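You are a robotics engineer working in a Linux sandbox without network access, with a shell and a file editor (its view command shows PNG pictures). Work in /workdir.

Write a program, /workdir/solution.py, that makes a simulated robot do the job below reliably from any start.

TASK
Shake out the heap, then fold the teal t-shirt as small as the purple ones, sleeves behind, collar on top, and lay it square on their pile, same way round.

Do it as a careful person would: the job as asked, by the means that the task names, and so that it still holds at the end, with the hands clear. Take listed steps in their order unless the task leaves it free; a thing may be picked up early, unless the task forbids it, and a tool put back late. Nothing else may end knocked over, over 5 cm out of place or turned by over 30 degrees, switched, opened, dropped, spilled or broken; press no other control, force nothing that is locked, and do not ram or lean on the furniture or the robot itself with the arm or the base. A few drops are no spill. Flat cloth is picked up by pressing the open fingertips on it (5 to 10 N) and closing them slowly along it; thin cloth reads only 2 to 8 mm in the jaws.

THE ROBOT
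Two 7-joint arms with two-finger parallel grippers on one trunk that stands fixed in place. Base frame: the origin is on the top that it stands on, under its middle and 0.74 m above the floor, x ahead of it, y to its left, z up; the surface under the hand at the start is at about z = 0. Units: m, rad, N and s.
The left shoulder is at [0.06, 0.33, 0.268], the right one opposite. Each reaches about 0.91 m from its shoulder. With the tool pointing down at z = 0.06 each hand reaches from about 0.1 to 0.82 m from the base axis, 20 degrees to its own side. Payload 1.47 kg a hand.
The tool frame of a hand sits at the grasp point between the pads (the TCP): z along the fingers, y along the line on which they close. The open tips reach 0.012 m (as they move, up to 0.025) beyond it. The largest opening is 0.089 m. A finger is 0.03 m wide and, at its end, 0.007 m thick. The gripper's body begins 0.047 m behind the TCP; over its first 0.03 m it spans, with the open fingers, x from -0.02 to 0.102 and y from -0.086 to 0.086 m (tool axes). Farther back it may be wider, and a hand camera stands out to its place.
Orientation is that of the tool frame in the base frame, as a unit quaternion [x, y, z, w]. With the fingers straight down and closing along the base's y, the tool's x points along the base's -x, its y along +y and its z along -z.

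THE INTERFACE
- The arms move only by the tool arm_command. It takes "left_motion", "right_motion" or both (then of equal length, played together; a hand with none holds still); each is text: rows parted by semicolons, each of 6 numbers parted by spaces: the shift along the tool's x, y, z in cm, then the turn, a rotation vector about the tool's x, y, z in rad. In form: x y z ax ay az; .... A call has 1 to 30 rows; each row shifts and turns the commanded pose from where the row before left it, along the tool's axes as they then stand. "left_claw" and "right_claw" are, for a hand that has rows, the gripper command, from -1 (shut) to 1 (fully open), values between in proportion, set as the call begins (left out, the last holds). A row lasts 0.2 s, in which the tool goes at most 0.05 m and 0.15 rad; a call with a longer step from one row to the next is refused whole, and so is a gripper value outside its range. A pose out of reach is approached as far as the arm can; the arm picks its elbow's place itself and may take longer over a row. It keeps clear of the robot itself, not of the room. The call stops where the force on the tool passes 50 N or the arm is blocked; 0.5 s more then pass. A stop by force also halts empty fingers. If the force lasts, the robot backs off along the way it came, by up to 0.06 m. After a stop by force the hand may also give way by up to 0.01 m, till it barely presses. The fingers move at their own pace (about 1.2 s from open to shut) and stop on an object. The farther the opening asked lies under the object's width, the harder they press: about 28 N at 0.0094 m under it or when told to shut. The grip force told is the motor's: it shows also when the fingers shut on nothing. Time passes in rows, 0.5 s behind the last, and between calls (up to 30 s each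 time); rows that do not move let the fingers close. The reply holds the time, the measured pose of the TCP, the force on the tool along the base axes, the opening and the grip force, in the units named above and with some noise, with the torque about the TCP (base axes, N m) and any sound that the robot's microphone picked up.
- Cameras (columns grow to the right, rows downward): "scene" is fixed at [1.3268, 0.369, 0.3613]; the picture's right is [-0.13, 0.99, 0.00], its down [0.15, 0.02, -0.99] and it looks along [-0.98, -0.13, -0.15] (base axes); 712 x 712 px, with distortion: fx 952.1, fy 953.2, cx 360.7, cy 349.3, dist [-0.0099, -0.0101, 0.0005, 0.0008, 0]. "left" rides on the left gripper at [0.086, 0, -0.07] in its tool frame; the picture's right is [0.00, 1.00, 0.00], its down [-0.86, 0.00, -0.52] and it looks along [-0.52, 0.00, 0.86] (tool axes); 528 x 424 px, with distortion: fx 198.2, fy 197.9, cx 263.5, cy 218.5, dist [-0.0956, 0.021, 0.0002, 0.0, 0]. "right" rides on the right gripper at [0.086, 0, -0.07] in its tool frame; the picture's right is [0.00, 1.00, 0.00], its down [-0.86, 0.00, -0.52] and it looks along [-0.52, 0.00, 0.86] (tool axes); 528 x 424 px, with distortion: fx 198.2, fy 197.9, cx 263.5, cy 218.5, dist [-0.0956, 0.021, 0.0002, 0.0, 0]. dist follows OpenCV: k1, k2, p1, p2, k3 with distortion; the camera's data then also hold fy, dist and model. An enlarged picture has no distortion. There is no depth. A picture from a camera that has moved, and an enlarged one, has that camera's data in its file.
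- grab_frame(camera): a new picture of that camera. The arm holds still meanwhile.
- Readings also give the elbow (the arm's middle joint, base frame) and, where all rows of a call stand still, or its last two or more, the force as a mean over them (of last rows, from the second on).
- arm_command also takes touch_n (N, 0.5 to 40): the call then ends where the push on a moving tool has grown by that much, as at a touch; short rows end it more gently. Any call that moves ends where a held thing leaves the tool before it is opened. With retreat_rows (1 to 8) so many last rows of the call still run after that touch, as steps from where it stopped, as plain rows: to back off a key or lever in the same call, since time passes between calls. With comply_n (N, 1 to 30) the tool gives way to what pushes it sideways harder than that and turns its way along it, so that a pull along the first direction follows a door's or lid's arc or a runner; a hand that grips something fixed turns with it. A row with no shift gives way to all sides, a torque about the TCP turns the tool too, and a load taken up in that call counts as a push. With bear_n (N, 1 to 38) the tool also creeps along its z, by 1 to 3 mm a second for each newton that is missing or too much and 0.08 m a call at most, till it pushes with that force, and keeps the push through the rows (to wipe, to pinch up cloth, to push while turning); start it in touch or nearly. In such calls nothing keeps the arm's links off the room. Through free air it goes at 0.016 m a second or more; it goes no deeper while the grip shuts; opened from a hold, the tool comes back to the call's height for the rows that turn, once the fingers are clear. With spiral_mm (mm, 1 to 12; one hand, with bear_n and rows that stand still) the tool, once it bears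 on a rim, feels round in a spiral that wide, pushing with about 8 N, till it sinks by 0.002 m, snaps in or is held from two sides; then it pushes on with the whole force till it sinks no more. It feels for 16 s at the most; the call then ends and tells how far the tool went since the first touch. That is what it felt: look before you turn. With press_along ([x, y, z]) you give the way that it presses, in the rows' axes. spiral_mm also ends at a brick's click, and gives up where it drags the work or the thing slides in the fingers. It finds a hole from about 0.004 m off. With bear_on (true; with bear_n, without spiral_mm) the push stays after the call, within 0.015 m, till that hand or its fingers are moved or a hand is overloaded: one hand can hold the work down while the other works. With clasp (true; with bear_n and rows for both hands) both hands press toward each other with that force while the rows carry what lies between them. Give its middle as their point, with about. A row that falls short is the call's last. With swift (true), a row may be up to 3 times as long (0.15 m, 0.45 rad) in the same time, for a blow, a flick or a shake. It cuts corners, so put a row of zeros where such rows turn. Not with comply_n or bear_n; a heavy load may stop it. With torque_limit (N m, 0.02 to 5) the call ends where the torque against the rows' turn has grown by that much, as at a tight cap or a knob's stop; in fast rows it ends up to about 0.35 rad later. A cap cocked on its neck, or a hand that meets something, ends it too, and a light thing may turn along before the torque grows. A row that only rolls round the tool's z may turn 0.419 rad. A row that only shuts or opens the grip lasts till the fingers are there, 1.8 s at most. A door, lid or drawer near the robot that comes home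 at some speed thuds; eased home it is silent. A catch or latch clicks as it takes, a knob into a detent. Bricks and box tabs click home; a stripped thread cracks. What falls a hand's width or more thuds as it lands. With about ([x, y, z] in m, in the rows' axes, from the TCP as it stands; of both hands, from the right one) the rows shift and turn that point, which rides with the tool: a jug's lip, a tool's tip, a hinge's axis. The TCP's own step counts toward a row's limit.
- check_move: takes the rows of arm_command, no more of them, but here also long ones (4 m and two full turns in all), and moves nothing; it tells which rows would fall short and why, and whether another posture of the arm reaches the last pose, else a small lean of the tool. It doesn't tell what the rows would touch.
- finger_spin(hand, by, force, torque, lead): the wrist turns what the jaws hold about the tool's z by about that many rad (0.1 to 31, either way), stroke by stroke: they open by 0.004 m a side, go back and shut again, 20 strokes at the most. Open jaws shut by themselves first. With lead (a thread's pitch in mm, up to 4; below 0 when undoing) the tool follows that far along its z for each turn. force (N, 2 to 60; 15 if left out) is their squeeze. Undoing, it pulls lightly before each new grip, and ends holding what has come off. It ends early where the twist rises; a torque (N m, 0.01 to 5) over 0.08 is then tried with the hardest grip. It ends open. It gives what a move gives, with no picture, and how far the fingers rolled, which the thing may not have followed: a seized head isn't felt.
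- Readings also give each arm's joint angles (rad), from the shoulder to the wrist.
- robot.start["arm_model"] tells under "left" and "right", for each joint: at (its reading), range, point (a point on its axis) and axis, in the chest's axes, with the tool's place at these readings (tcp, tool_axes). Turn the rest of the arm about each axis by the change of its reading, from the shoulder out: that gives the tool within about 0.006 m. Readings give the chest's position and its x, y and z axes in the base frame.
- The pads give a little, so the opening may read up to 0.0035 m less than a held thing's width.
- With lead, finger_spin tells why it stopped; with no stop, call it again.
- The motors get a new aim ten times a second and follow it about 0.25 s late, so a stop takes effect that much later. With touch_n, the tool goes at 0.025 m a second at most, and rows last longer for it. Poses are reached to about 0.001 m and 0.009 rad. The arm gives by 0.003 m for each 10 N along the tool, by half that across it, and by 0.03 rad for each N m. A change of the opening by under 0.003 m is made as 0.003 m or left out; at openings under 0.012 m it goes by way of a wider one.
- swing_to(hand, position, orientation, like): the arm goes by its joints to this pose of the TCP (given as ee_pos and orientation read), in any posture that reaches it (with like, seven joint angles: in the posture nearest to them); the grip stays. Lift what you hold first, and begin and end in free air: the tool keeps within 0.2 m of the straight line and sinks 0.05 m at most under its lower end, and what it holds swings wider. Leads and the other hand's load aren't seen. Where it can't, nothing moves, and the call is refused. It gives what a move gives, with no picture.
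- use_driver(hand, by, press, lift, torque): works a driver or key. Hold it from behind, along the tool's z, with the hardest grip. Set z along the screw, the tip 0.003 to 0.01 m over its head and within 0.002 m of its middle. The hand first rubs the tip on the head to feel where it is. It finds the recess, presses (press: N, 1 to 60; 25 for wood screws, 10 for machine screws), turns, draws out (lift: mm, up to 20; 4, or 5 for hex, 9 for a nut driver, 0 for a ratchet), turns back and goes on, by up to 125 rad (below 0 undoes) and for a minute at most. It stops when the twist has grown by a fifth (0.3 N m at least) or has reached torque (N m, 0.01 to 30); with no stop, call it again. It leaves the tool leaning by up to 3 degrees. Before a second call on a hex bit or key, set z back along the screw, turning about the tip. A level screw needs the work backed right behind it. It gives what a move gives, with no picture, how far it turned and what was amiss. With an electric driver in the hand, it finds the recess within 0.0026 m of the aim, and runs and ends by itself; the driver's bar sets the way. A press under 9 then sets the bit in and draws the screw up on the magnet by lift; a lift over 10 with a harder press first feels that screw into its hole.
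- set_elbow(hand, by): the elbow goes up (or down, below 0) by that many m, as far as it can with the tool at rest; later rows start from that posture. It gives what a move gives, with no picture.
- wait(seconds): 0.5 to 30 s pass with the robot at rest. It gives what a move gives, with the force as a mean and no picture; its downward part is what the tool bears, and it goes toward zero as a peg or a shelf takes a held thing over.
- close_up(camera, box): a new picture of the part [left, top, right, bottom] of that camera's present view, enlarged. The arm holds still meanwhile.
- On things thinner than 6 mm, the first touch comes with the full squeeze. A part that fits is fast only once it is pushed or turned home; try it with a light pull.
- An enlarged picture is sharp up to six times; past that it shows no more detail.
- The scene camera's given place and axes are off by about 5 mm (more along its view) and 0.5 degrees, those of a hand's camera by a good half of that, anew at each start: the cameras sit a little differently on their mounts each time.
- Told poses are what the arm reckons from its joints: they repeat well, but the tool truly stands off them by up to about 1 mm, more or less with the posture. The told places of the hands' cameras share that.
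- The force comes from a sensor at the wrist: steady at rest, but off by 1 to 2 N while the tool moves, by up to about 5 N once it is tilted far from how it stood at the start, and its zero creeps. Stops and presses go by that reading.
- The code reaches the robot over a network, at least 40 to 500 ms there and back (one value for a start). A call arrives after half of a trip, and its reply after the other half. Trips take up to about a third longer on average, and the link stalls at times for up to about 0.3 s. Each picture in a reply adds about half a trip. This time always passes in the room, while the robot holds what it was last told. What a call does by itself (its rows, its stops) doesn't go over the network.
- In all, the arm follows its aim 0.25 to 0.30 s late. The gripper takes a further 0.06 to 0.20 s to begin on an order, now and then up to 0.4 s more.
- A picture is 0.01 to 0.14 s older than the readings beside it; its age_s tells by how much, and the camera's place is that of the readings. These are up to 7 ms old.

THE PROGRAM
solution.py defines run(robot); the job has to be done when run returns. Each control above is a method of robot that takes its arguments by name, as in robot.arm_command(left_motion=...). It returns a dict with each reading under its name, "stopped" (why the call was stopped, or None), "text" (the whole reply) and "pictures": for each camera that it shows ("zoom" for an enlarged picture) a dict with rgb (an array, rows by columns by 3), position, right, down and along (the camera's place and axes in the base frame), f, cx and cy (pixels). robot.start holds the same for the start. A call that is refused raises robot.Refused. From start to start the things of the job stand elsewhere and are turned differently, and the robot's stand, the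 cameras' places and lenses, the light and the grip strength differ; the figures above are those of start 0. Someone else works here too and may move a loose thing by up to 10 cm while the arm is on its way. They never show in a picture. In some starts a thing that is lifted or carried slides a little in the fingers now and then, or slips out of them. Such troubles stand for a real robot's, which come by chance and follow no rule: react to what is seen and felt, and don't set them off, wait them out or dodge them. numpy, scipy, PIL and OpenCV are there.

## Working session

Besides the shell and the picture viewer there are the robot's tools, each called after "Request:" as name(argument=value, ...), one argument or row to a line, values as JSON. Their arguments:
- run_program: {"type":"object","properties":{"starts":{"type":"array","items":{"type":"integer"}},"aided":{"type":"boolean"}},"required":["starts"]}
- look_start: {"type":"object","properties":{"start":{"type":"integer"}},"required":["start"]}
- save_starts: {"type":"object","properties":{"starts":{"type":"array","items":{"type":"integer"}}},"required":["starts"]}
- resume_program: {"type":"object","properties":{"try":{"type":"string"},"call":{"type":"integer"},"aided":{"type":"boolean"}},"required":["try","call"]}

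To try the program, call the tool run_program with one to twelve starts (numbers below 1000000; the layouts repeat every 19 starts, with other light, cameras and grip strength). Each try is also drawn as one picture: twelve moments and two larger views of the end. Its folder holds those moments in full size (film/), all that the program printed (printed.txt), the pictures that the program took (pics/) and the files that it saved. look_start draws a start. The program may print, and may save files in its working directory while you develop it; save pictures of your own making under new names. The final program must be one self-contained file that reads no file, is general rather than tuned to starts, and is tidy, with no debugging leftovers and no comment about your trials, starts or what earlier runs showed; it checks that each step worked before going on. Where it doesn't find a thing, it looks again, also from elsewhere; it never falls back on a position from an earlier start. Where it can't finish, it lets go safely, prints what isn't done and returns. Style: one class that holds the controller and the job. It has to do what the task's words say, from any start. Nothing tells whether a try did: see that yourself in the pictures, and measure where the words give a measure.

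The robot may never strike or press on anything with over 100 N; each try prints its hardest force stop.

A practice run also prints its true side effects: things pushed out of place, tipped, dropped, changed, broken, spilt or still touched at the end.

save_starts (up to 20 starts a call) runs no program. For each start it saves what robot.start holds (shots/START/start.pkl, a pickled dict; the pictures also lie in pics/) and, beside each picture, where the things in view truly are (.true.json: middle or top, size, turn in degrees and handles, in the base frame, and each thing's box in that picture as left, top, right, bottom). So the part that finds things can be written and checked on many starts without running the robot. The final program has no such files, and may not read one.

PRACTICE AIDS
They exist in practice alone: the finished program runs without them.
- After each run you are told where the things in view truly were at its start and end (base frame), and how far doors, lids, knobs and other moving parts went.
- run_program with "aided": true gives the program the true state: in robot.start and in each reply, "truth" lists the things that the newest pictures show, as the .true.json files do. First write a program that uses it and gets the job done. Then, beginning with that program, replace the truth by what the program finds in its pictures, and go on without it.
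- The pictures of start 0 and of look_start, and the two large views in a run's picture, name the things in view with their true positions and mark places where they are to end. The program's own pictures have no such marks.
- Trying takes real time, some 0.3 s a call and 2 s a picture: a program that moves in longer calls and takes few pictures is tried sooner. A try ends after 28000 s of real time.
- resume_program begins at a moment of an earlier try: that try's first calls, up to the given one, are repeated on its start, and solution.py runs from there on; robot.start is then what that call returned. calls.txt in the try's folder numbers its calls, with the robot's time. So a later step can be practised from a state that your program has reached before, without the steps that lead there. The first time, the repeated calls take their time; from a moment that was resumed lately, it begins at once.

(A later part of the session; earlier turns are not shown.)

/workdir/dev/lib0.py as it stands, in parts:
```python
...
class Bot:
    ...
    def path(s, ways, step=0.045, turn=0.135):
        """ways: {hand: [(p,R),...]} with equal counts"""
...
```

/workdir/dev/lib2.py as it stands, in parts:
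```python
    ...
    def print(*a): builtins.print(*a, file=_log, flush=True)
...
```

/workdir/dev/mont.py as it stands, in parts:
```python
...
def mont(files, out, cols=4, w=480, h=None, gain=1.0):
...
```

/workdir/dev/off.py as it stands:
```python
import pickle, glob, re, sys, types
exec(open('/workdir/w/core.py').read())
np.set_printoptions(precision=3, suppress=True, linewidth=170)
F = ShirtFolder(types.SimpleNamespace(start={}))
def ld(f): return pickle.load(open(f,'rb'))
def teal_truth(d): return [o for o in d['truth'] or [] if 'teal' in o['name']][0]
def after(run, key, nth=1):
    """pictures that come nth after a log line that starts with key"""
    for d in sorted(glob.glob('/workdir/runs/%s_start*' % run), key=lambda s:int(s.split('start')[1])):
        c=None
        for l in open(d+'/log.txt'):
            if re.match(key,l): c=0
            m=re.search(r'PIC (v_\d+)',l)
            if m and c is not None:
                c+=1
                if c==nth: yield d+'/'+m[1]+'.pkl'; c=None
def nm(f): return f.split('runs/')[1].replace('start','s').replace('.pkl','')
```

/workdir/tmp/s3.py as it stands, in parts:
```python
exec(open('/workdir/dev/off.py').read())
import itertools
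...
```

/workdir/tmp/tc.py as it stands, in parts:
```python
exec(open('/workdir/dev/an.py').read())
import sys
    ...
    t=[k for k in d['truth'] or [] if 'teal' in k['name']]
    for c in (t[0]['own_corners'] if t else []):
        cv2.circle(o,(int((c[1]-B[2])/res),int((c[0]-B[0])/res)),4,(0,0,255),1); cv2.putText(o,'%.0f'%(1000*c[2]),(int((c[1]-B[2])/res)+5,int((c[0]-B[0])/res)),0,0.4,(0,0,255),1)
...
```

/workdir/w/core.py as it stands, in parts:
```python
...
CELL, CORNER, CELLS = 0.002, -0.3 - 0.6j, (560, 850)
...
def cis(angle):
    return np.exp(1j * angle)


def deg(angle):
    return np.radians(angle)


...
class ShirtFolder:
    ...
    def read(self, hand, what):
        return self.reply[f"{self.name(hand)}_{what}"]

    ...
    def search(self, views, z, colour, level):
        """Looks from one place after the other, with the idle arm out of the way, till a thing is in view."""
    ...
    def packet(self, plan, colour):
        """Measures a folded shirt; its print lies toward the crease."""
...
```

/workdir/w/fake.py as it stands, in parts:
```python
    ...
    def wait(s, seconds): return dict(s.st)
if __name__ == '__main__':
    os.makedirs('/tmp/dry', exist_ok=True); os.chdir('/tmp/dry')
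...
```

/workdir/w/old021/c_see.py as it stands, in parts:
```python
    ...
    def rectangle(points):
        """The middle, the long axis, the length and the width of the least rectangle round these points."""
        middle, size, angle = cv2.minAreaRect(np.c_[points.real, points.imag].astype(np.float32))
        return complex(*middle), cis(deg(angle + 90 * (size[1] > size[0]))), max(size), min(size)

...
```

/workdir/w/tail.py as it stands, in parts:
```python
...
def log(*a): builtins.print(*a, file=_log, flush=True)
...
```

View /workdir/tmp/a.jpg

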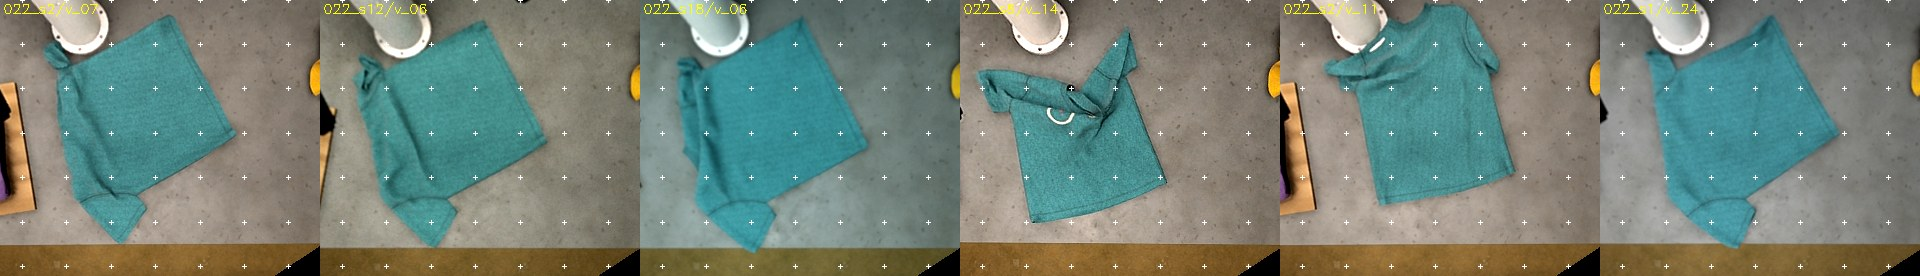

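Request:
run_program(
  starts=[0,1,2,3,4,5,6,8,9,10,11,13],
  aided=true,
)

```text
start 0: the program ran to its end; ended at 605 s after 354 calls; force stops 0; side effects: none; picture: runs/023_start0/film.png
truly, at the start (base frame, m): teal painting t-shirt middle [0.326, 0.416, 0.032], its own corners (two of the hem, then the upper outer ends) [[0.259, 0.417, 0.002], [0.313, 0.42, 0.001], [0.369, 0.322, 0.001], [0.268, 0.497, 0.001]], the middle of its top edge [0.421, 0.394, 0.002], 21% lying open; folded purple t-shirt middle [0.32, 0.047, 0.04], turned 95.0 degrees; folded purple t-shirt middle [0.308, 0.04, 0.019], turned 92.0 degrees; t-shirt board middle [0.315, 0.042, 0.005], turned 93.0 degrees
truly, at the end (base frame, m): teal painting t-shirt middle [0.331, 0.066, 0.061], its own corners (two of the hem, then the upper outer ends) [[0.209, -0.036, 0.062], [0.226, 0.155, 0.023], [0.301, 0.146, 0.06], [0.352, 0.058, 0.056]], the middle of its top edge [0.233, 0.061, 0.057], 31% lying open; folded purple t-shirt middle [0.32, 0.048, 0.04], turned 95.0 degrees; folded purple t-shirt middle [0.308, 0.04, 0.019], turned 92.0 degrees; t-shirt board middle [0.315, 0.042, 0.005], turned 93.0 degrees
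Not done: the teal t-shirt does not lie neatly folded on the pile.

start 1: the program ran to its end; ended at 611 s after 372 calls; force stops 0; side effects: none; picture: runs/023_start1/film.png
truly, at the start (base frame, m): teal painting t-shirt middle [0.329, 0.399, 0.032], its own corners (two of the hem, then the upper outer ends) [[0.314, 0.361, 0.001], [0.312, 0.413, 0.001], [0.32, 0.515, 0.003], [0.391, 0.36, 0.001]], the middle of its top edge [0.326, 0.434, 0.05], 19% lying open; folded purple t-shirt middle [0.316, -0.002, 0.04], turned 99.0 degrees; folded purple t-shirt middle [0.304, -0.013, 0.019], turned 97.0 degrees; t-shirt board middle [0.311, -0.007, 0.005], turned 98.0 degrees
truly, at the end (base frame, m): teal painting t-shirt middle [0.332, 0.012, 0.056], its own corners (two of the hem, then the upper outer ends) [[0.2, -0.084, 0.065], [0.222, 0.116, 0.024], [0.245, 0.033, 0.057], [0.343, 0.022, 0.056]], the middle of its top edge [0.254, -0.048, 0.058], 34% lying open; folded purple t-shirt middle [0.316, -0.002, 0.04], turned 99.0 degrees; folded purple t-shirt middle [0.305, -0.013, 0.019], turned 97.0 degrees; t-shirt board middle [0.311, -0.007, 0.005], turned 98.0 degrees
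Not done: the teal t-shirt does not lie neatly folded on the pile.

start 2: the program ran to its end; ended at 932 s after 444 calls; force stops 0; side effects: none; picture: runs/023_start2/film.png
truly, at the start (base frame, m): teal painting t-shirt middle [0.324, 0.404, 0.032], its own corners (two of the hem, then the upper outer ends) [[0.391, 0.403, 0.002], [0.337, 0.4, 0.001], [0.282, 0.498, 0.001], [0.382, 0.323, 0.001]], the middle of its top edge [0.229, 0.426, 0.002], 20% lying open; folded purple t-shirt middle [0.353, 0.086, 0.04], turned 100.0 degrees; folded purple t-shirt middle [0.342, 0.074, 0.019], turned 97.0 degrees; t-shirt board middle [0.349, 0.081, 0.005], turned 99.0 degrees
truly, at the end (base frame, m): teal painting t-shirt middle [0.366, 0.086, 0.061], its own corners (two of the hem, then the upper outer ends) [[0.278, -0.023, 0.059], [0.261, 0.202, 0.017], [0.303, 0.123, 0.064], [0.338, 0.059, 0.061]], the middle of its top edge [0.269, 0.048, 0.064], 33% lying open; folded purple t-shirt middle [0.353, 0.086, 0.04], turned 100.0 degrees; folded purple t-shirt middle [0.342, 0.074, 0.019], turned 97.0 degrees; yellow duster middle [0.132, 0.924, 0.02], its own corners [[0.075, 0.893, 0.001], [0.036, 0.97, 0.001], [0.129, 0.898, 0.047], [0.19, 0.85, 0.001]], 21% lying open; t-shirt board middle [0.349, 0.081, 0.005], turned 99.0 degrees
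Not done: the teal t-shirt does not lie neatly folded on the pile.

start 3: the program ran to its end; ended at 654 s after 305 calls; force stops 0; side effects: none; picture: runs/023_start3/film.png
truly, at the start (base frame, m): teal painting t-shirt middle [0.324, 0.404, 0.032], its own corners (two of the hem, then the upper outer ends) [[0.391, 0.403, 0.002], [0.337, 0.4, 0.001], [0.281, 0.498, 0.001], [0.382, 0.323, 0.001]], the middle of its top edge [0.229, 0.426, 0.002], 20% lying open; folded purple t-shirt middle [0.305, 0.047, 0.04], turned 87.0 degrees; folded purple t-shirt middle [0.295, 0.046, 0.019], turned 85.0 degrees; t-shirt board middle [0.299, 0.042, 0.005], turned 86.0 degrees
truly, at the end (base frame, m): teal painting t-shirt middle [0.323, 0.062, 0.063], its own corners (two of the hem, then the upper outer ends) [[0.204, -0.001, 0.054], [0.24, 0.137, 0.062], [0.279, 0.107, 0.056], [0.295, 0.075, 0.062]], the middle of its top edge [0.221, 0.072, 0.053], 30% lying open; folded purple t-shirt middle [0.305, 0.047, 0.04], turned 87.0 degrees; folded purple t-shirt middle [0.295, 0.046, 0.019], turned 85.0 degrees; t-shirt board middle [0.299, 0.042, 0.005], turned 86.0 degrees
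Not done: the teal t-shirt does not lie neatly folded on the pile.

start 4: the program ran to its end; ended at 725 s after 347 calls; force stops 0; side effects: none; picture: runs/023_start4/film.png
truly, at the start (base frame, m): teal painting t-shirt middle [0.329, 0.399, 0.032], its own corners (two of the hem, then the upper outer ends) [[0.314, 0.361, 0.001], [0.312, 0.413, 0.001], [0.32, 0.515, 0.003], [0.391, 0.36, 0.001]], the middle of its top edge [0.326, 0.434, 0.05], 19% lying open; folded purple t-shirt middle [0.342, 0.052, 0.04], turned 110.0 degrees; folded purple t-shirt middle [0.334, 0.043, 0.019], turned 108.0 degrees; t-shirt board middle [0.339, 0.046, 0.005], turned 109.0 degrees
truly, at the end (base frame, m): teal painting t-shirt middle [0.354, 0.394, 0.013], its own corners (two of the hem, then the upper outer ends) [[0.263, 0.475, 0.009], [0.344, 0.507, 0.009], [0.315, 0.42, 0.013], [0.402, 0.362, 0.013]], the middle of its top edge [0.274, 0.469, 0.011], 29% lying open; folded purple t-shirt middle [0.342, 0.052, 0.04], turned 110.0 degrees; folded purple t-shirt middle [0.334, 0.043, 0.019], turned 108.0 degrees; t-shirt board middle [0.339, 0.046, 0.005], turned 109.0 degrees; yellow duster middle [0.132, 0.924, 0.02], its own corners [[0.075, 0.893, 0.001], [0.036, 0.97, 0.001], [0.128, 0.898, 0.047], [0.19, 0.85, 0.001]], 21% lying open
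Not done: the teal t-shirt does not lie neatly folded on the pile.

start 5: the program ran to its end; ended at 630 s after 296 calls; force stops 0; side effects: none; picture: runs/023_start5/film.png
truly, at the start (base frame, m): teal painting t-shirt middle [0.321, 0.421, 0.032], its own corners (two of the hem, then the upper outer ends) [[0.336, 0.459, 0.001], [0.338, 0.407, 0.001], [0.33, 0.305, 0.003], [0.259, 0.46, 0.001]], the middle of its top edge [0.324, 0.386, 0.05], 20% lying open; folded purple t-shirt middle [0.314, 0.029, 0.04], turned 68.0 degrees; folded purple t-shirt middle [0.305, 0.025, 0.019], turned 65.0 degrees; t-shirt board middle [0.308, 0.026, 0.005], turned 67.0 degrees
truly, at the end (base frame, m): teal painting t-shirt middle [0.331, 0.031, 0.062], its own corners (two of the hem, then the upper outer ends) [[0.202, 0.038, 0.054], [0.282, 0.142, 0.021], [0.313, 0.084, 0.063], [0.333, 0.035, 0.056]], the middle of its top edge [0.237, 0.064, 0.057], 31% lying open; folded purple t-shirt middle [0.314, 0.029, 0.04], turned 68.0 degrees; folded purple t-shirt middle [0.305, 0.025, 0.019], turned 65.0 degrees; t-shirt board middle [0.308, 0.026, 0.005], turned 67.0 degrees
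Not done: the teal t-shirt does not lie neatly folded on the pile.

start 6: the program ran to its end; ended at 605 s after 361 calls; force stops 0; side effects: none; picture: runs/023_start6/film.png
truly, at the start (base frame, m): teal painting t-shirt middle [0.329, 0.399, 0.032], its own corners (two of the hem, then the upper outer ends) [[0.314, 0.361, 0.001], [0.312, 0.413, 0.001], [0.32, 0.515, 0.003], [0.391, 0.36, 0.001]], the middle of its top edge [0.326, 0.434, 0.05], 19% lying open; folded purple t-shirt middle [0.363, 0.068, 0.04], turned 73.0 degrees; folded purple t-shirt middle [0.354, 0.067, 0.019], turned 71.0 degrees; t-shirt board middle [0.357, 0.065, 0.005], turned 72.0 degrees
truly, at the end (base frame, m): teal painting t-shirt middle [0.387, 0.062, 0.062], its own corners (two of the hem, then the upper outer ends) [[0.26, 0.018, 0.066], [0.3, 0.16, 0.069], [0.417, 0.123, 0.058], [0.3, 0.018, 0.069]], the middle of its top edge [0.295, 0.112, 0.065], 31% lying open; folded purple t-shirt middle [0.363, 0.068, 0.04], turned 73.0 degrees; folded purple t-shirt middle [0.354, 0.067, 0.019], turned 71.0 degrees; t-shirt board middle [0.357, 0.065, 0.005], turned 72.0 degrees
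Not done: the teal t-shirt does not lie neatly folded on the pile.

start 8: the program ran to its end; ended at 565 s after 284 calls; force stops 0; side effects: none; picture: runs/023_start8/film.png
truly, at the start (base frame, m): teal painting t-shirt middle [0.329, 0.399, 0.032], its own corners (two of the hem, then the upper outer ends) [[0.314, 0.361, 0.001], [0.312, 0.413, 0.001], [0.32, 0.515, 0.003], [0.391, 0.36, 0.001]], the middle of its top edge [0.326, 0.434, 0.05], 19% lying open; folded purple t-shirt middle [0.34, 0.01, 0.04], turned 96.0 degrees; folded purple t-shirt middle [0.329, 0.001, 0.019], turned 94.0 degrees; t-shirt board middle [0.336, 0.005, 0.005], turned 95.0 degrees
truly, at the end (base frame, m): teal painting t-shirt middle [0.358, 0.028, 0.061], its own corners (two of the hem, then the upper outer ends) [[0.236, -0.024, 0.057], [0.248, 0.124, 0.019], [0.299, 0.058, 0.06], [0.362, 0.038, 0.067]], the middle of its top edge [0.263, 0.008, 0.06], 30% lying open; folded purple t-shirt middle [0.341, 0.01, 0.04], turned 96.0 degrees; folded purple t-shirt middle [0.329, 0.001, 0.019], turned 94.0 degrees; t-shirt board middle [0.336, 0.005, 0.005], turned 95.0 degrees; yellow duster middle [0.132, 0.924, 0.02], its own corners [[0.075, 0.893, 0.001], [0.036, 0.97, 0.001], [0.129, 0.898, 0.047], [0.19, 0.85, 0.001]], 21% lying open

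start 9: the program ran to its end; ended at 628 s after 342 calls; force stops 0; side effects: none; picture: runs/023_start9/film.png
truly, at the start (base frame, m): teal painting t-shirt middle [0.321, 0.421, 0.032], its own corners (two of the hem, then the upper outer ends) [[0.336, 0.459, 0.001], [0.338, 0.407, 0.001], [0.33, 0.305, 0.003], [0.259, 0.46, 0.001]], the middle of its top edge [0.324, 0.386, 0.05], 20% lying open; folded purple t-shirt middle [0.351, 0.041, 0.04], turned 104.0 degrees; folded purple t-shirt middle [0.341, 0.028, 0.019], turned 101.0 degrees; t-shirt board middle [0.347, 0.035, 0.005], turned 102.0 degrees
truly, at the end (base frame, m): teal painting t-shirt middle [0.363, 0.063, 0.059], its own corners (two of the hem, then the upper outer ends) [[0.268, -0.076, 0.051], [0.242, 0.143, 0.013], [0.352, 0.146, 0.054], [0.336, 0.04, 0.056]], the middle of its top edge [0.269, 0.05, 0.057], 32% lying open; folded purple t-shirt middle [0.351, 0.041, 0.04], turned 104.0 degrees; folded purple t-shirt middle [0.341, 0.028, 0.019], turned 101.0 degrees; t-shirt board middle [0.347, 0.035, 0.005], turned 103.0 degrees
Not done: the teal t-shirt does not lie neatly folded on the pile.

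start 10: the program ran to its end; ended at 635 s after 316 calls; force stops 0; side effects: none; picture: runs/023_start10/film.png
truly, at the start (base frame, m): teal painting t-shirt middle [0.326, 0.416, 0.032], its own corners (two of the hem, then the upper outer ends) [[0.259, 0.417, 0.002], [0.313, 0.42, 0.001], [0.369, 0.322, 0.001], [0.268, 0.497, 0.001]], the middle of its top edge [0.421, 0.394, 0.002], 21% lying open; folded purple t-shirt middle [0.291, 0.004, 0.04], turned 63.0 degrees; folded purple t-shirt middle [0.282, 0.0, 0.019], turned 61.0 degrees; t-shirt board middle [0.284, 0.002, 0.005], turned 62.0 degrees
truly, at the end (base frame, m): teal painting t-shirt middle [0.308, 0.002, 0.061], its own corners (two of the hem, then the upper outer ends) [[0.184, 0.029, 0.062], [0.271, 0.154, 0.014], [0.319, 0.059, 0.062], [0.305, 0.015, 0.057]], the middle of its top edge [0.214, 0.039, 0.067], 31% lying open; folded purple t-shirt middle [0.291, 0.004, 0.04], turned 63.0 degrees; folded purple t-shirt middle [0.282, 0.0, 0.019], turned 61.0 degrees; t-shirt board middle [0.284, 0.002, 0.005], turned 62.0 degrees
Not done: the teal t-shirt does not lie neatly folded on the pile.

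start 11: the program ran to its end; ended at 688 s after 346 calls; force stops 0; side effects: none; picture: runs/023_start11/film.png
truly, at the start (base frame, m): teal painting t-shirt middle [0.329, 0.399, 0.032], its own corners (two of the hem, then the upper outer ends) [[0.314, 0.361, 0.001], [0.312, 0.413, 0.001], [0.32, 0.515, 0.003], [0.391, 0.36, 0.001]], the middle of its top edge [0.326, 0.434, 0.05], 19% lying open; folded purple t-shirt middle [0.329, 0.006, 0.04], turned 97.0 degrees; folded purple t-shirt middle [0.317, -0.003, 0.019], turned 94.0 degrees; t-shirt board middle [0.324, 0.001, 0.005], turned 95.0 degrees
truly, at the end (base frame, m): teal painting t-shirt middle [0.34, 0.015, 0.061], its own corners (two of the hem, then the upper outer ends) [[0.23, -0.054, 0.054], [0.247, 0.092, 0.012], [0.267, 0.047, 0.055], [0.325, 0.029, 0.068]], the middle of its top edge [0.24, -0.004, 0.056], 31% lying open; folded purple t-shirt middle [0.329, 0.006, 0.04], turned 97.0 degrees; folded purple t-shirt middle [0.317, -0.003, 0.019], turned 94.0 degrees; t-shirt board middle [0.324, 0.001, 0.005], turned 95.0 degrees; yellow duster middle [0.132, 0.924, 0.02], its own corners [[0.075, 0.893, 0.001], [0.036, 0.97, 0.001], [0.128, 0.898, 0.047], [0.19, 0.85, 0.001]], 21% lying open
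Not done: the teal t-shirt does not lie neatly folded on the pile.

start 13: the program ran to its end; ended at 633 s after 333 calls; force stops 0; side effects: none; picture: runs/023_start13/film.png
truly, at the start (base frame, m): teal painting t-shirt middle [0.329, 0.399, 0.032], its own corners (two of the hem, then the upper outer ends) [[0.314, 0.361, 0.001], [0.312, 0.413, 0.001], [0.32, 0.515, 0.003], [0.391, 0.36, 0.001]], the middle of its top edge [0.326, 0.434, 0.05], 19% lying open; folded purple t-shirt middle [0.347, 0.094, 0.04], turned 110.0 degrees; folded purple t-shirt middle [0.339, 0.085, 0.019], turned 107.0 degrees; t-shirt board middle [0.344, 0.088, 0.005], turned 109.0 degrees
truly, at the end (base frame, m): teal painting t-shirt middle [0.369, 0.106, 0.063], its own corners (two of the hem, then the upper outer ends) [[0.289, -0.032, 0.044], [0.221, 0.155, 0.06], [0.401, 0.149, 0.055], [0.334, 0.108, 0.058]], the middle of its top edge [0.271, 0.109, 0.057], 32% lying open; folded purple t-shirt middle [0.347, 0.094, 0.04], turned 110.0 degrees; folded purple t-shirt middle [0.339, 0.085, 0.019], turned 107.0 degrees; t-shirt board middle [0.344, 0.088, 0.005], turned 109.0 degrees
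Not done: the teal t-shirt does not lie neatly folded on the pile.
```

```bash
cd /workdir; w/lg.sh 023
```

```text
=== 023_start0: t=604.5/3576 elbow -0.13 | v01#3 | v02#6 DRAG | v03#18 SPREAD | v04#35 c(-156 0.93) SPREAD FOLD_FIRST_SIDE | v05#52 o(-91 0.78) o(-88 0.76) !the shirt does not lie open RECOVER | v06#59 c(-61 0.94) DRAG | v07#71 SPREAD | v08#88 c(-152 0.93) SPREAD FOLD_FIRST_SIDE | v09#105 S(-60 0.98 -60 1.00 ROLL) p0.004 SPREAD | v10#127 S(-87 1.00 -77 1.00 flat) n-0.073 n-0.135 SPREAD | v11#144 S(-84 0.90 -74 1.00 flat) n-0.045 n-0.126 SPREAD | v12#162 S(-59 0.95 -46 1.00 flat) n-0.090 n-0.076 FOLD_SECOND_SIDE n-0.090 n-0.076 | v13#172 | v14#182 o(-54 0.87) FOLD_IN_HALF LAY_ON_PILE | v15#198 | v16#202 | v17#218 
   = flaws [[-0.001 -0.001  0.024  0.017] [-0.002  0.04 ] [0.013 0.019 0.019 0.013] (0.006,0.005)]
 | v18#222 TAKE_OFF_PILE | v19#225 !the fingers did not catch the cloth RECOVER | v20#248 TAKE_OFF_PILE | v21#252 !the fingers did not catch the cloth RECOVER | v22#275 TAKE_OFF_PILE | v23#279 !the fingers did not catch the cloth RECOVER | v24#302 TAKE_OFF_PILE | v25#306 !the fingers did not catch the cloth RECOVER | v26#329 TAKE_OFF_PILE | v27#333 !the fingers did not catch the cloth RECOVER | v28#354
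=== 023_start1: t=610.7/3344 elbow -0.09 | v01#3 | v02#6 DRAG | v03#18 SPREAD !the fingers did not catch the cloth RECOVER | v04#44 DRAG | v05#56 SPREAD | v06#73 c(-14 0.95) SPREAD | v07#91 c(-143 0.95) SPREAD FOLD_FIRST_SIDE | v08#108 S(-60 0.98 -49 1.00 flat) p0.005 SPREAD | v09#126 S(-60 0.93 -45 1.00 flat) n-0.083 n-0.072 FOLD_SECOND_SIDE n-0.083 n-0.072 | v10#136 | v11#146 o(-52 0.79) FOLD_IN_HALF LAY_ON_PILE | v12#162 | v13#166 | v14#182 
   = flaws [[0.002 0.013 0.028 0.019] [0.015 0.047] [0.013 0.029 0.017 0.016] (0.005,0.012)]
 | v15#186 TAKE_OFF_PILE | v16#189 !the fingers did not catch the cloth RECOVER | v17#212 TAKE_OFF_PILE | v18#216 !the fingers did not catch the cloth RECOVER | v19#239 TAKE_OFF_PILE | v20#243 !the fingers did not catch the cloth RECOVER | v21#266 TAKE_OFF_PILE | v22#270 !the fingers did not catch the cloth RECOVER | v23#293 TAKE_OFF_PILE | v24#297 !the fingers did not catch the cloth RECOVER | v25#320 TAKE_OFF_PILE | v26#324 !the fingers did not catch the cloth RECOVER | v27#347 TAKE_OFF_PILE | v28#351 !the fingers did not catch the cloth RECOVER | v29#372
=== 023_start2: t=931.7/4816 elbow -0.11 | v01#3 | v02#6 DRAG | v03#18 SPREAD | v04#35 c(-10 0.92) SPREAD | v05#52 c(-155 0.96) SPREAD FOLD_FIRST_SIDE | v06#69 o(-93 0.66) o(-93 0.66) !the shirt does not lie open RECOVER | v07#76 c(-62 0.94) DRAG | v08#88 SPREAD | v09#105 c(-152 0.95) SPREAD FOLD_FIRST_SIDE | v10#122 o(-68 0.80) S(-59 0.98 -68 0.80 ROLL) p0.004 SPREAD | v11#140 S(-87 0.95 -80 1.00 flat) n-0.065 n-0.151 SPREAD | v12#157 S(-86 0.88 -75 1.00 flat) n-0.042 n-0.119 SPREAD | v13#175 S(-60 0.95 -46 1.00 flat) n-0.069 n-0.070 FOLD_SECOND_SIDE n-0.069 n-0.070 | v14#185 | v15#195 o(-53 0.77) FOLD_IN_HALF LAY_ON_PILE | v16#211 | v17#215 | v18#231 
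   = flaws [[ 0.006 -0.022  0.025  0.026] [-0.016  0.05 ] [0.012 0.015 0.021 0.014] (0.014,-0.026)]
 | v19#235 TAKE_OFF_PILE | v20#238 !stopped in row 7 (right hand): the held thing left the tool; the comma RECOVER | v21#252 DRAG | v22#264 SPREAD | v23#281 c(-35 0.90) SPREAD FOLD_FIRST_SIDE | v24#298 S(-57 0.98 -68 1.00 ROLL) p0.004 SPREAD | v25#316 S(-78 0.95 -82 1.00 ROLL) n-0.042 n-0.120 SPREAD | v26#333 S(-78 0.95 -81 1.00 flat) n-0.041 n-0.118 SPREAD | v27#351 S(-63 0.90 -52 1.00 flat) n-0.055 n-0.074 SPREAD | v28#368 S(-81 0.95 -79 1.00 flat) n-0.055 n-0.128 SPREAD | v29#386 S(-55 0.98 -47 1.00 flat) n-0.087 n-0.068 FOLD_SECOND_SIDE n-0.087 n-0.068 | v30#396 | v31#406 o(-52 0.77) FOLD_IN_HALF LAY_ON_PILE | v32#422 | v33#426 | v34#442 
   = flaws [[ 0.004 -0.017  0.029  0.025] [-0.013  0.054] [0.014 0.014 0.017 0.014] (-0.000,0.001)]
 | v35#444
=== 023_start3: t=653.7/3719 elbow -0.11 | v01#3 | v02#6 DRAG | v03#18 SPREAD | v04#35 c(-10 0.93) SPREAD | v05#52 c(-156 0.95) SPREAD FOLD_FIRST_SIDE | v06#69 o(-85 0.73) o(-85 0.73) !the shirt does not lie open RECOVER | v07#76 c(-63 0.94) DRAG | v08#88 SPREAD | v09#105 c(-145 0.96) SPREAD FOLD_FIRST_SIDE | v10#122 S(-63 0.98 -51 1.00 flat) p0.004 SPREAD | v11#140 S(-59 0.93 -47 1.00 flat) n-0.087 n-0.072 FOLD_SECOND_SIDE n-0.087 n-0.072 | v12#150 | v13#160 o(-51 0.99) FOLD_IN_HALF LAY_ON_PILE | v14#176 | v15#180 | v16#196 
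   = flaws [[ 0.006 -0.019  0.026  0.005] [-0.013  0.031] [0.013 0.016 0.018 0.012] (0.007,0.005)]
 | v17#200 TAKE_OFF_PILE | v18#203 !the fingers did not catch the cloth RECOVER | v19#226 TAKE_OFF_PILE | v20#230 !the fingers did not catch the cloth RECOVER | v21#253 TAKE_OFF_PILE | v22#257 !the fingers did not catch the cloth RECOVER | v23#280 TAKE_OFF_PILE | v24#284 !the fingers did not catch the cloth RECOVER | v25#305
=== 023_start4: t=724.2/4163 elbow -0.09 | v01#3 | v02#6 DRAG | v03#18 SPREAD | v04#35 c(-142 0.95) SPREAD FOLD_FIRST_SIDE | v05#52 o(-78 0.85) o(-78 0.85) !the shirt does not lie open RECOVER | v06#59 c(-57 0.91) DRAG | v07#71 SPREAD | v08#88 c(-149 0.94) SPREAD FOLD_FIRST_SIDE | v09#115 S(-69 0.95 -67 1.00 ROLL) p0.000 SPREAD | v10#133 S(-87 0.98 -76 1.00 flat) n-0.068 n-0.138 SPREAD | v11#151 S(-55 0.98 -48 1.00 flat) n-0.091 n-0.080 FOLD_SECOND_SIDE n-0.091 n-0.080 | v12#161 | v13#171 o(-52 0.68) !the sides are not folded in RECOVER | v14#178 c(-51 0.86) DRAG | v15#190 SPREAD | v16#207 c(68 0.93) DRAG | v17#219 SPREAD | v18#236 c(-148 0.96) SPREAD FOLD_FIRST_SIDE | v19#258 S(-60 0.93 -56 1.00 ROLL) p0.000 SPREAD | v20#281 S(-84 0.98 -74 1.00 flat) n-0.083 n-0.145 SPREAD | v21#299 S(-58 0.98 -47 1.00 flat) n-0.085 n-0.079 FOLD_SECOND_SIDE n-0.085 n-0.079 | v22#309 | v23#319 o(-53 0.78) FOLD_IN_HALF !stopped in row 3 (left hand): the arm was blocked (arm near the other  RECOVER | v24#347
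=== 023_start5: t=628.9/3641 elbow -0.07 | v01#3 | v02#6 DRAG | v03#18 SPREAD | v04#35 c(-11 0.93) SPREAD | v05#53 c(-151 0.93) SPREAD FOLD_FIRST_SIDE | v06#70 o(-73 0.83) o(-74 0.85) !the shirt does not lie open RECOVER | v07#77 c(-56 0.92) DRAG | v08#89 SPREAD | v09#106 c(-147 0.94) SPREAD FOLD_FIRST_SIDE | v10#123 S(-61 0.95 -53 1.00 flat) p0.000 SPREAD | v11#140 S(-86 0.90 -78 1.00 flat) n-0.036 n-0.116 SPREAD | v12#158 S(-56 0.98 -48 1.00 flat) n-0.070 n-0.065 FOLD_SECOND_SIDE n-0.070 n-0.065 | v13#168 | v14#178 o(-52 0.94) FOLD_IN_HALF LAY_ON_PILE | v15#194 | v16#198 | v17#214 
   = flaws [[ 0.005 -0.008  0.021  0.02 ] [-0.003  0.042] [0.016 0.022 0.016 0.014] (0.011,-0.018)]
 | v18#218 TAKE_OFF_PILE | v19#221 !the fingers did not catch the cloth RECOVER | v20#244 TAKE_OFF_PILE | v21#248 !the fingers did not catch the cloth RECOVER | v22#271 TAKE_OFF_PILE | v23#275 !the fingers did not catch the cloth RECOVER | v24#296
=== 023_start6: t=605.3/3390 elbow -0.11 | v01#3 | v02#6 DRAG | v03#18 SPREAD | v04#35 c(-10 0.93) SPREAD | v05#53 c(-142 0.95) SPREAD FOLD_FIRST_SIDE | v06#70 S(-55 0.98 -46 1.00 flat) p0.004 SPREAD | v07#88 S(-57 0.95 -43 1.00 flat) n-0.100 n-0.067 FOLD_SECOND_SIDE n-0.100 n-0.067 | v08#98 | v09#108 o(-50 0.97) FOLD_IN_HALF LAY_ON_PILE | v10#124 | v11#128 | v12#144 
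   = flaws [[ 0.008 -0.028  0.018  0.016] [-0.02   0.033] [0.013 0.014 0.01  0.014] (0.018,0.013)]
 | v13#148 TAKE_OFF_PILE | v14#151 !the fingers did not catch the cloth RECOVER | v15#174 TAKE_OFF_PILE | v16#178 !the fingers did not catch the cloth RECOVER | v17#201 TAKE_OFF_PILE | v18#205 !the fingers did not catch the cloth RECOVER | v19#228 TAKE_OFF_PILE | v20#232 !the fingers did not catch the cloth RECOVER | v21#255 TAKE_OFF_PILE | v22#259 !the fingers did not catch the cloth RECOVER | v23#282 TAKE_OFF_PILE | v24#286 !the fingers did not catch the cloth RECOVER | v25#309 TAKE_OFF_PILE | v26#313 !the fingers did not catch the cloth RECOVER | v27#336 TAKE_OFF_PILE | v28#340 !the fingers did not catch the cloth RECOVER | v29#361
=== 023_start8: t=564.8/3542 elbow -0.07 | v01#3 | v02#6 DRAG | v03#18 SPREAD | v04#35 c(50 0.82) DRAG !the fingers did not catch the cloth RECOVER | v05#57 c(-170 0.81) DRAG | v06#69 SPREAD | v07#86 c(-57 0.88) DRAG | v08#98 SPREAD | v09#115 c(149 0.94) DRAG | v10#127 SPREAD | v11#144 c(74 0.82) DRAG | v12#156 SPREAD | v13#173 c(-152 0.94) SPREAD FOLD_FIRST_SIDE | v14#190 S(-65 0.93 -63 1.00 ROLL) p0.000 SPREAD | v15#208 S(-83 0.93 -85 1.00 flat) n-0.045 n-0.143 SPREAD | v16#226 S(-58 0.98 -46 1.00 flat) n-0.075 n-0.073 FOLD_SECOND_SIDE n-0.075 n-0.073 | v17#236 | v18#246 o(-52 0.92) FOLD_IN_HALF LAY_ON_PILE | v19#262 | v20#266 | v21#282 
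   = flaws [[ 0.005 -0.01   0.019  0.001] [-0.005  0.02 ] [0.016 0.02  0.011 0.013] (0.015,0.006)]
 | v22#284
=== 023_start9: t=627.2/3332 elbow -0.09 | v01#3 | v02#6 DRAG | v03#18 DRAG | v04#30 SPREAD | v05#47 c(-24 0.91) SPREAD !stopped in row 10 (right hand): the held thing left the tool; the comm RECOVER | v06#66 SPREAD | v07#83 c(-150 0.94) SPREAD FOLD_FIRST_SIDE | v08#100 S(-60 0.98 -51 1.00 flat) p0.004 SPREAD | v09#123 S(-57 1.00 -45 1.00 flat) n-0.094 n-0.080 FOLD_SECOND_SIDE n-0.094 n-0.080 | v10#133 | v11#143 o(-48 0.79) FOLD_IN_HALF LAY_ON_PILE | v12#159 | v13#163 | v14#179 
   = flaws [[ 0.003 -0.009  0.022  0.022] [-0.005  0.044] [0.014 0.016 0.014 0.02 ] (0.013,0.007)]
 | v15#183 TAKE_OFF_PILE | v16#186 !the fingers did not catch the cloth RECOVER | v17#209 TAKE_OFF_PILE | v18#213 !the fingers did not catch the cloth RECOVER | v19#236 TAKE_OFF_PILE | v20#240 !the fingers did not catch the cloth RECOVER | v21#263 TAKE_OFF_PILE | v22#267 !the fingers did not catch the cloth RECOVER | v23#290 TAKE_OFF_PILE | v24#294 !the fingers did not catch the cloth RECOVER | v25#317 TAKE_OFF_PILE | v26#321 !the fingers did not catch the cloth RECOVER | v27#342
=== 023_start10: t=634.6/3613 elbow -0.08 | v01#3 | v02#5 | v03#8 DRAG | v04#20 SPREAD | v05#37 c(-156 0.96) SPREAD | v06#54 c(-150 0.94) SPREAD FOLD_FIRST_SIDE | v07#71 o(-68 0.87) S(-62 0.93 -68 0.87 ROLL) p0.004 SPREAD | v08#89 S(-86 0.93 -81 1.00 flat) n-0.050 n-0.144 SPREAD | v09#106 S(-81 0.90 -70 1.00 flat) n-0.054 n-0.122 SPREAD | v10#124 S(-55 0.98 -48 1.00 flat) n-0.088 n-0.079 FOLD_SECOND_SIDE n-0.088 n-0.079 | v11#134 | v12#144 o(-52 0.96) FOLD_IN_HALF LAY_ON_PILE | v13#160 | v14#164 | v15#180 
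   = flaws [[ 0.003 -0.012  0.025  0.015] [-0.009  0.04 ] [0.014 0.021 0.02  0.013] (0.019,0.001)]
 | v16#184 TAKE_OFF_PILE | v17#187 !the fingers did not catch the cloth RECOVER | v18#210 TAKE_OFF_PILE | v19#214 !the fingers did not catch the cloth RECOVER | v20#237 TAKE_OFF_PILE | v21#241 !the fingers did not catch the cloth RECOVER | v22#264 TAKE_OFF_PILE | v23#268 !the fingers did not catch the cloth RECOVER | v24#291 TAKE_OFF_PILE | v25#295 !the fingers did not catch the cloth RECOVER | v26#316
=== 023_start11: t=687.7/3901 elbow -0.09 | v01#3 | v02#6 DRAG | v03#18 SPREAD | v04#35 c(-148 0.95) SPREAD FOLD_FIRST_SIDE | v05#52 o(-88 0.71) o(-88 0.71) !the shirt does not lie open RECOVER | v06#59 c(-62 0.93) DRAG | v07#71 SPREAD | v08#88 c(-151 0.95) SPREAD !stopped in row 14 (right hand): the held thing left the tool; the comm RECOVER | v09#107 c(-42 0.88) DRAG | v10#119 SPREAD | v11#136 c(70 0.91) DRAG | v12#148 SPREAD | v13#165 c(-155 0.95) SPREAD FOLD_FIRST_SIDE | v14#182 o(-67 0.83) o(-67 0.83) !the shirt does not lie open RECOVER | v15#189 c(-58 0.94) DRAG | v16#201 SPREAD | v17#218 c(-149 0.95) SPREAD FOLD_FIRST_SIDE | v18#235 S(-60 0.98 -65 0.93 ROLL) p0.004 SPREAD | v19#253 S(-82 0.98 -81 1.00 flat) n-0.066 n-0.144 SPREAD | v20#270 S(-83 0.88 -74 1.00 flat) n-0.052 n-0.129 SPREAD | v21#288 S(-57 0.98 -47 1.00 flat) n-0.093 n-0.075 FOLD_SECOND_SIDE n-0.093 n-0.075 | v22#298 | v23#308 o(-53 0.97) FOLD_IN_HALF LAY_ON_PILE | v24#324 | v25#328 | v26#344 
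   = flaws [[ 0.003 -0.016  0.036  0.015] [-0.012  0.051] [0.015 0.015 0.022 0.017] (0.006,-0.000)]
 | v27#346
=== 023_start13: t=632.2/3513 elbow -0.10 | v01#3 | v02#5 | v03#8 DRAG | v04#20 SPREAD | v05#48 c(-3 0.91) SPREAD FOLD_FIRST_SIDE | v06#65 o(-84 0.85) o(-85 0.85) !the shirt does not lie open RECOVER | v07#72 c(-57 0.94) DRAG | v08#84 SPREAD | v09#101 c(-147 0.94) SPREAD FOLD_FIRST_SIDE | v10#118 S(-64 0.90 -51 1.00 flat) p0.000 SPREAD | v11#140 S(-80 0.98 -72 1.00 flat) n-0.074 n-0.132 SPREAD | v12#163 S(-55 0.98 -44 1.00 flat) n-0.090 n-0.076 FOLD_SECOND_SIDE n-0.090 n-0.076 | v13#178 | v14#188 o(-51 0.98) FOLD_IN_HALF LAY_ON_PILE | v15#204 | v16#208 | v17#224 
   = flaws [[ 0.007 -0.007  0.009  0.017] [0.    0.026] [0.014 0.02  0.011 0.014] (0.019,-0.011)]
 | v18#228 TAKE_OFF_PILE | v19#231 !the fingers did not catch the cloth RECOVER | v20#254 TAKE_OFF_PILE | v21#258 !the fingers did not catch the cloth RECOVER | v22#281 TAKE_OFF_PILE | v23#285 !the fingers did not catch the cloth RECOVER | v24#308 TAKE_OFF_PILE | v25#312 !the fingers did not catch the cloth RECOVER | v26#333
```

```bash
cd /workdir && cat > tmp/ends.py <<'E'
# pictures of the shirt on the pile, in the pile's true frame
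exec(open('/workdir/dev/off.py').read())
sys.path.insert(0,'/workdir/dev'); from mont import mont
def view(d,mid,way,z,W=300,half=0.17):
    plan=F.plan(d['pic'],F.is_teal,z)
    g=np.add.outer(np.linspace(-half,half,W),1j*np.linspace(-half,half,W)); p=(mid+way*g-CORNER)/CELL
    pic=d['pic']; P=np.stack([(mid+way*g).real,(mid+way*g).imag,np.full(g.shape,z)],-1)-pic['position']
    x,y,dp=P@np.array(pic['right']),P@np.array(pic['down']),P@np.array(pic['along'])
    im=cv2.remap(pic['rgb'],(pic['cx']+pic['f']*x/dp).astype('f'),(pic['cy']+pic['f']*y/dp).astype('f'),cv2.INTER_LINEAR)
    gm=np.median(plan.rgb[plan.mask][:,1]); o=np.clip((im[:,:,::-1]*130./gm-110)*1.7+110,0,255).astype(np.uint8).copy()
    return o,lambda q:(int(((q-mid)/way).imag/half*W/2+W/2),int(((q-mid)/way).real/half*W/2+W/2))
if __name__=='__main__':
  ims=[]
  for run in sys.argv[1:]:
    for dd in sorted(glob.glob('runs/%s_start*'%run),key=lambda s:int(s.split('start')[1])):
      last=None
      for l in open(dd+'/log.txt'):
        m=re.search(r'PIC (v_\d+)',l)
        if m: last=dd+'/'+m[1]+'.pkl'
        if l.startswith('= flaws'):
            d=ld(last); pl=[o for o in d['truth'] if 'purple' in o['name']]; pl=max(pl,key=lambda o:o['centre'][2]); mid=complex(*pl['centre'][:2]); way=cis(deg(pl['yaw']-90))
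            o,px=view(d,mid,way,0.06); t=teal_truth(d)
            cv2.rectangle(o,px(mid-way*(0.1145+0.0945j)),px(mid+way*(0.1145+0.0945j)),(255,255,255),1)
            for c in t['own_corners']+[t['neck']]: cv2.circle(o,px(complex(*c[:2])),3,(0,0,255),1)
            cv2.putText(o,nm(last)+' top %.3f'%t['top_z'],(3,13),0,0.45,(0,255,255),1); ims.append(o)
  mont(ims,'/workdir/tmp/a.jpg',6,300,300)
E
python3 tmp/ends.py 023
```

```text
(no output)
```

View /workdir/tmp/a.jpg

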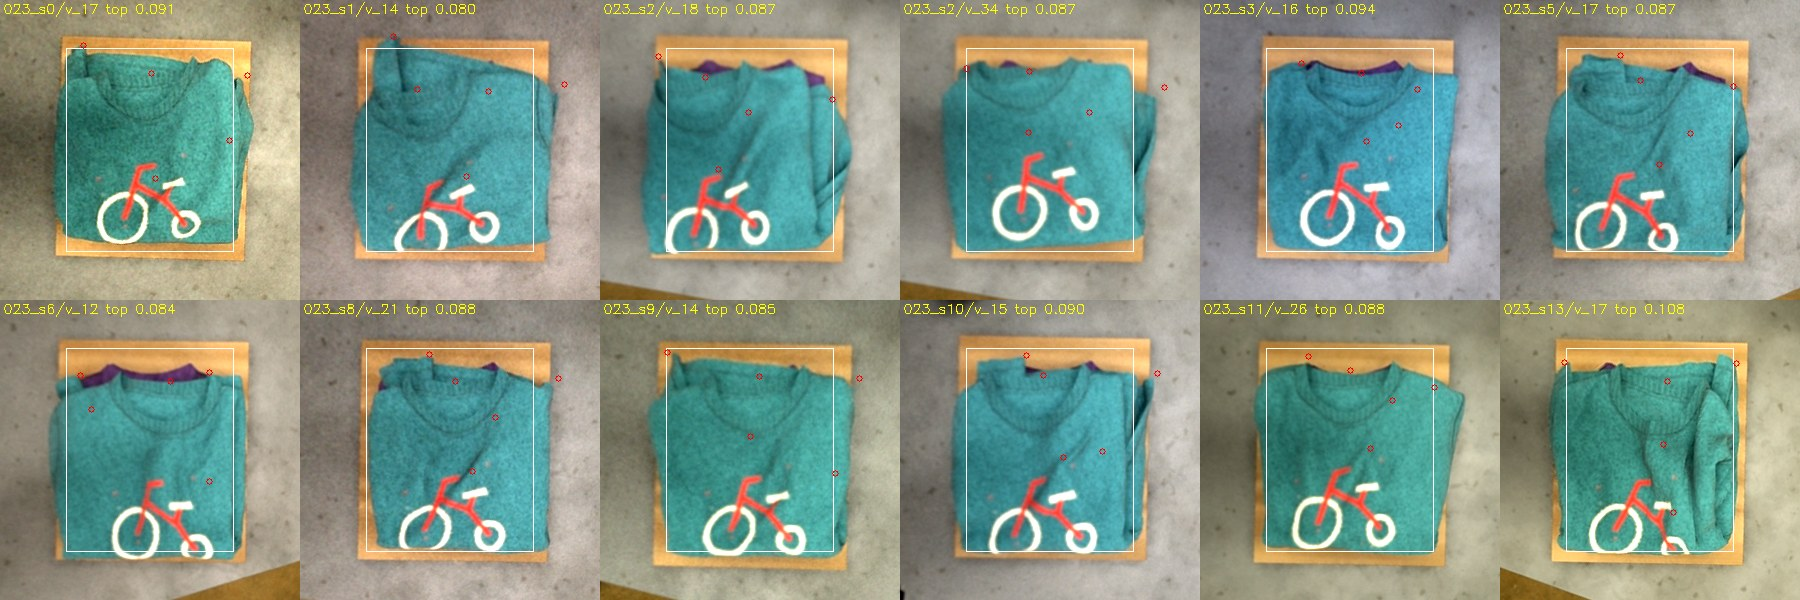

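```bash
cd /workdir && cat > tmp/seq.py <<'E'
# Q, sleeve, strip, packet and pile pictures of each attempt, turned upright
exec(open('/workdir/tmp/ends.py').read().split("if __name__")[0])
def attempts(run):
    for dd in sorted(glob.glob('runs/%s_start*'%run),key=lambda s:int(s.split('start')[1])):
        pics=[]; cur=None
        for l in open(dd+'/log.txt'):
            m=re.search(r'PIC (v_\d+)',l)
            if m:
                pics.append(dd+'/'+m[1]+'.pkl')
                if cur: cur['p'].append(pics[-1])
            if l.startswith('> fold_second_side'): cur=dict(p=[pics[-1]],dd=dd)
            if cur and l.startswith('> fold_in_half'):
                m=re.search(r'O=\((\S+?),(\S+?)\) th=(\S+)',l); cur['O']=complex(float(m[1]),float(m[2])); cur['ax']=cis(deg(float(m[3])))
            if cur and l.startswith('= flaws'): cur['fl']=l; yield cur; cur=None
            if l.startswith('> recover'): cur=None
def tile(f,mid,way,z,half,W,rect=None):
    d=ld(f); o,px=view(d,mid,way,z,W,half); t=teal_truth(d) if d['truth'] else None
    if rect: cv2.rectangle(o,px(mid-way*rect),px(mid+way*rect),(255,255,255),1)
    for c in (t['own_corners']+[t['neck']] if t else []): cv2.circle(o,px(complex(*c[:2])),3,(0,0,255),1)
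    cv2.putText(o,nm(f),(3,13),0,0.45,(0,255,255),1); return o
if __name__=='__main__':
    ims=[]; A=list(attempts(sys.argv[1]))[int(sys.argv[2]):int(sys.argv[3])]; W=380
    for a in A:
        mid=a['O']+a['ax']*0.215
        for f in a['p'][:3]: ims.append(tile(f,mid,-a['ax'],0.008,0.26,W,0.215+0.087j))
        pk=F.packet(F.plan(ld(a['p'][-2])['pic'],F.is_teal,0.012),F.is_teal); print(nm(a['p'][-2]),np.round(pk.size,3),a['fl'].strip())
        ims.append(tile(a['p'][-2],pk.middle,a['ax'],0.012,0.26,W,0.1145+0.0945j))
        d=ld(a['p'][-1]); pl=max([o for o in d['truth'] if 'purple' in o['name']],key=lambda o:o['centre'][2])
        ims.append(tile(a['p'][-1],complex(*pl['centre'][:2]),cis(deg(pl['yaw']-90)),0.06,0.26,W,0.1145+0.0945j))
    mont(ims,'/workdir/tmp/a.jpg',5,W,W)
E
python3 tmp/seq.py 023 0 4
```

```text
023_s0/v_16 (0.219+0.21j) = flaws [[-0.001 -0.001  0.024  0.017] [-0.002  0.04 ] [0.013 0.019 0.019 0.013] (0.006,0.005)]
023_s1/v_13 (0.23+0.209j) = flaws [[0.002 0.013 0.028 0.019] [0.015 0.047] [0.013 0.029 0.017 0.016] (0.005,0.012)]
023_s2/v_17 (0.235+0.214j) = flaws [[ 0.006 -0.022  0.025  0.026] [-0.016  0.05 ] [0.012 0.015 0.021 0.014] (0.014,-0.026)]
023_s2/v_33 (0.221+0.199j) = flaws [[ 0.004 -0.017  0.029  0.025] [-0.013  0.054] [0.014 0.014 0.017 0.014] (-0.000,0.001)]
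```

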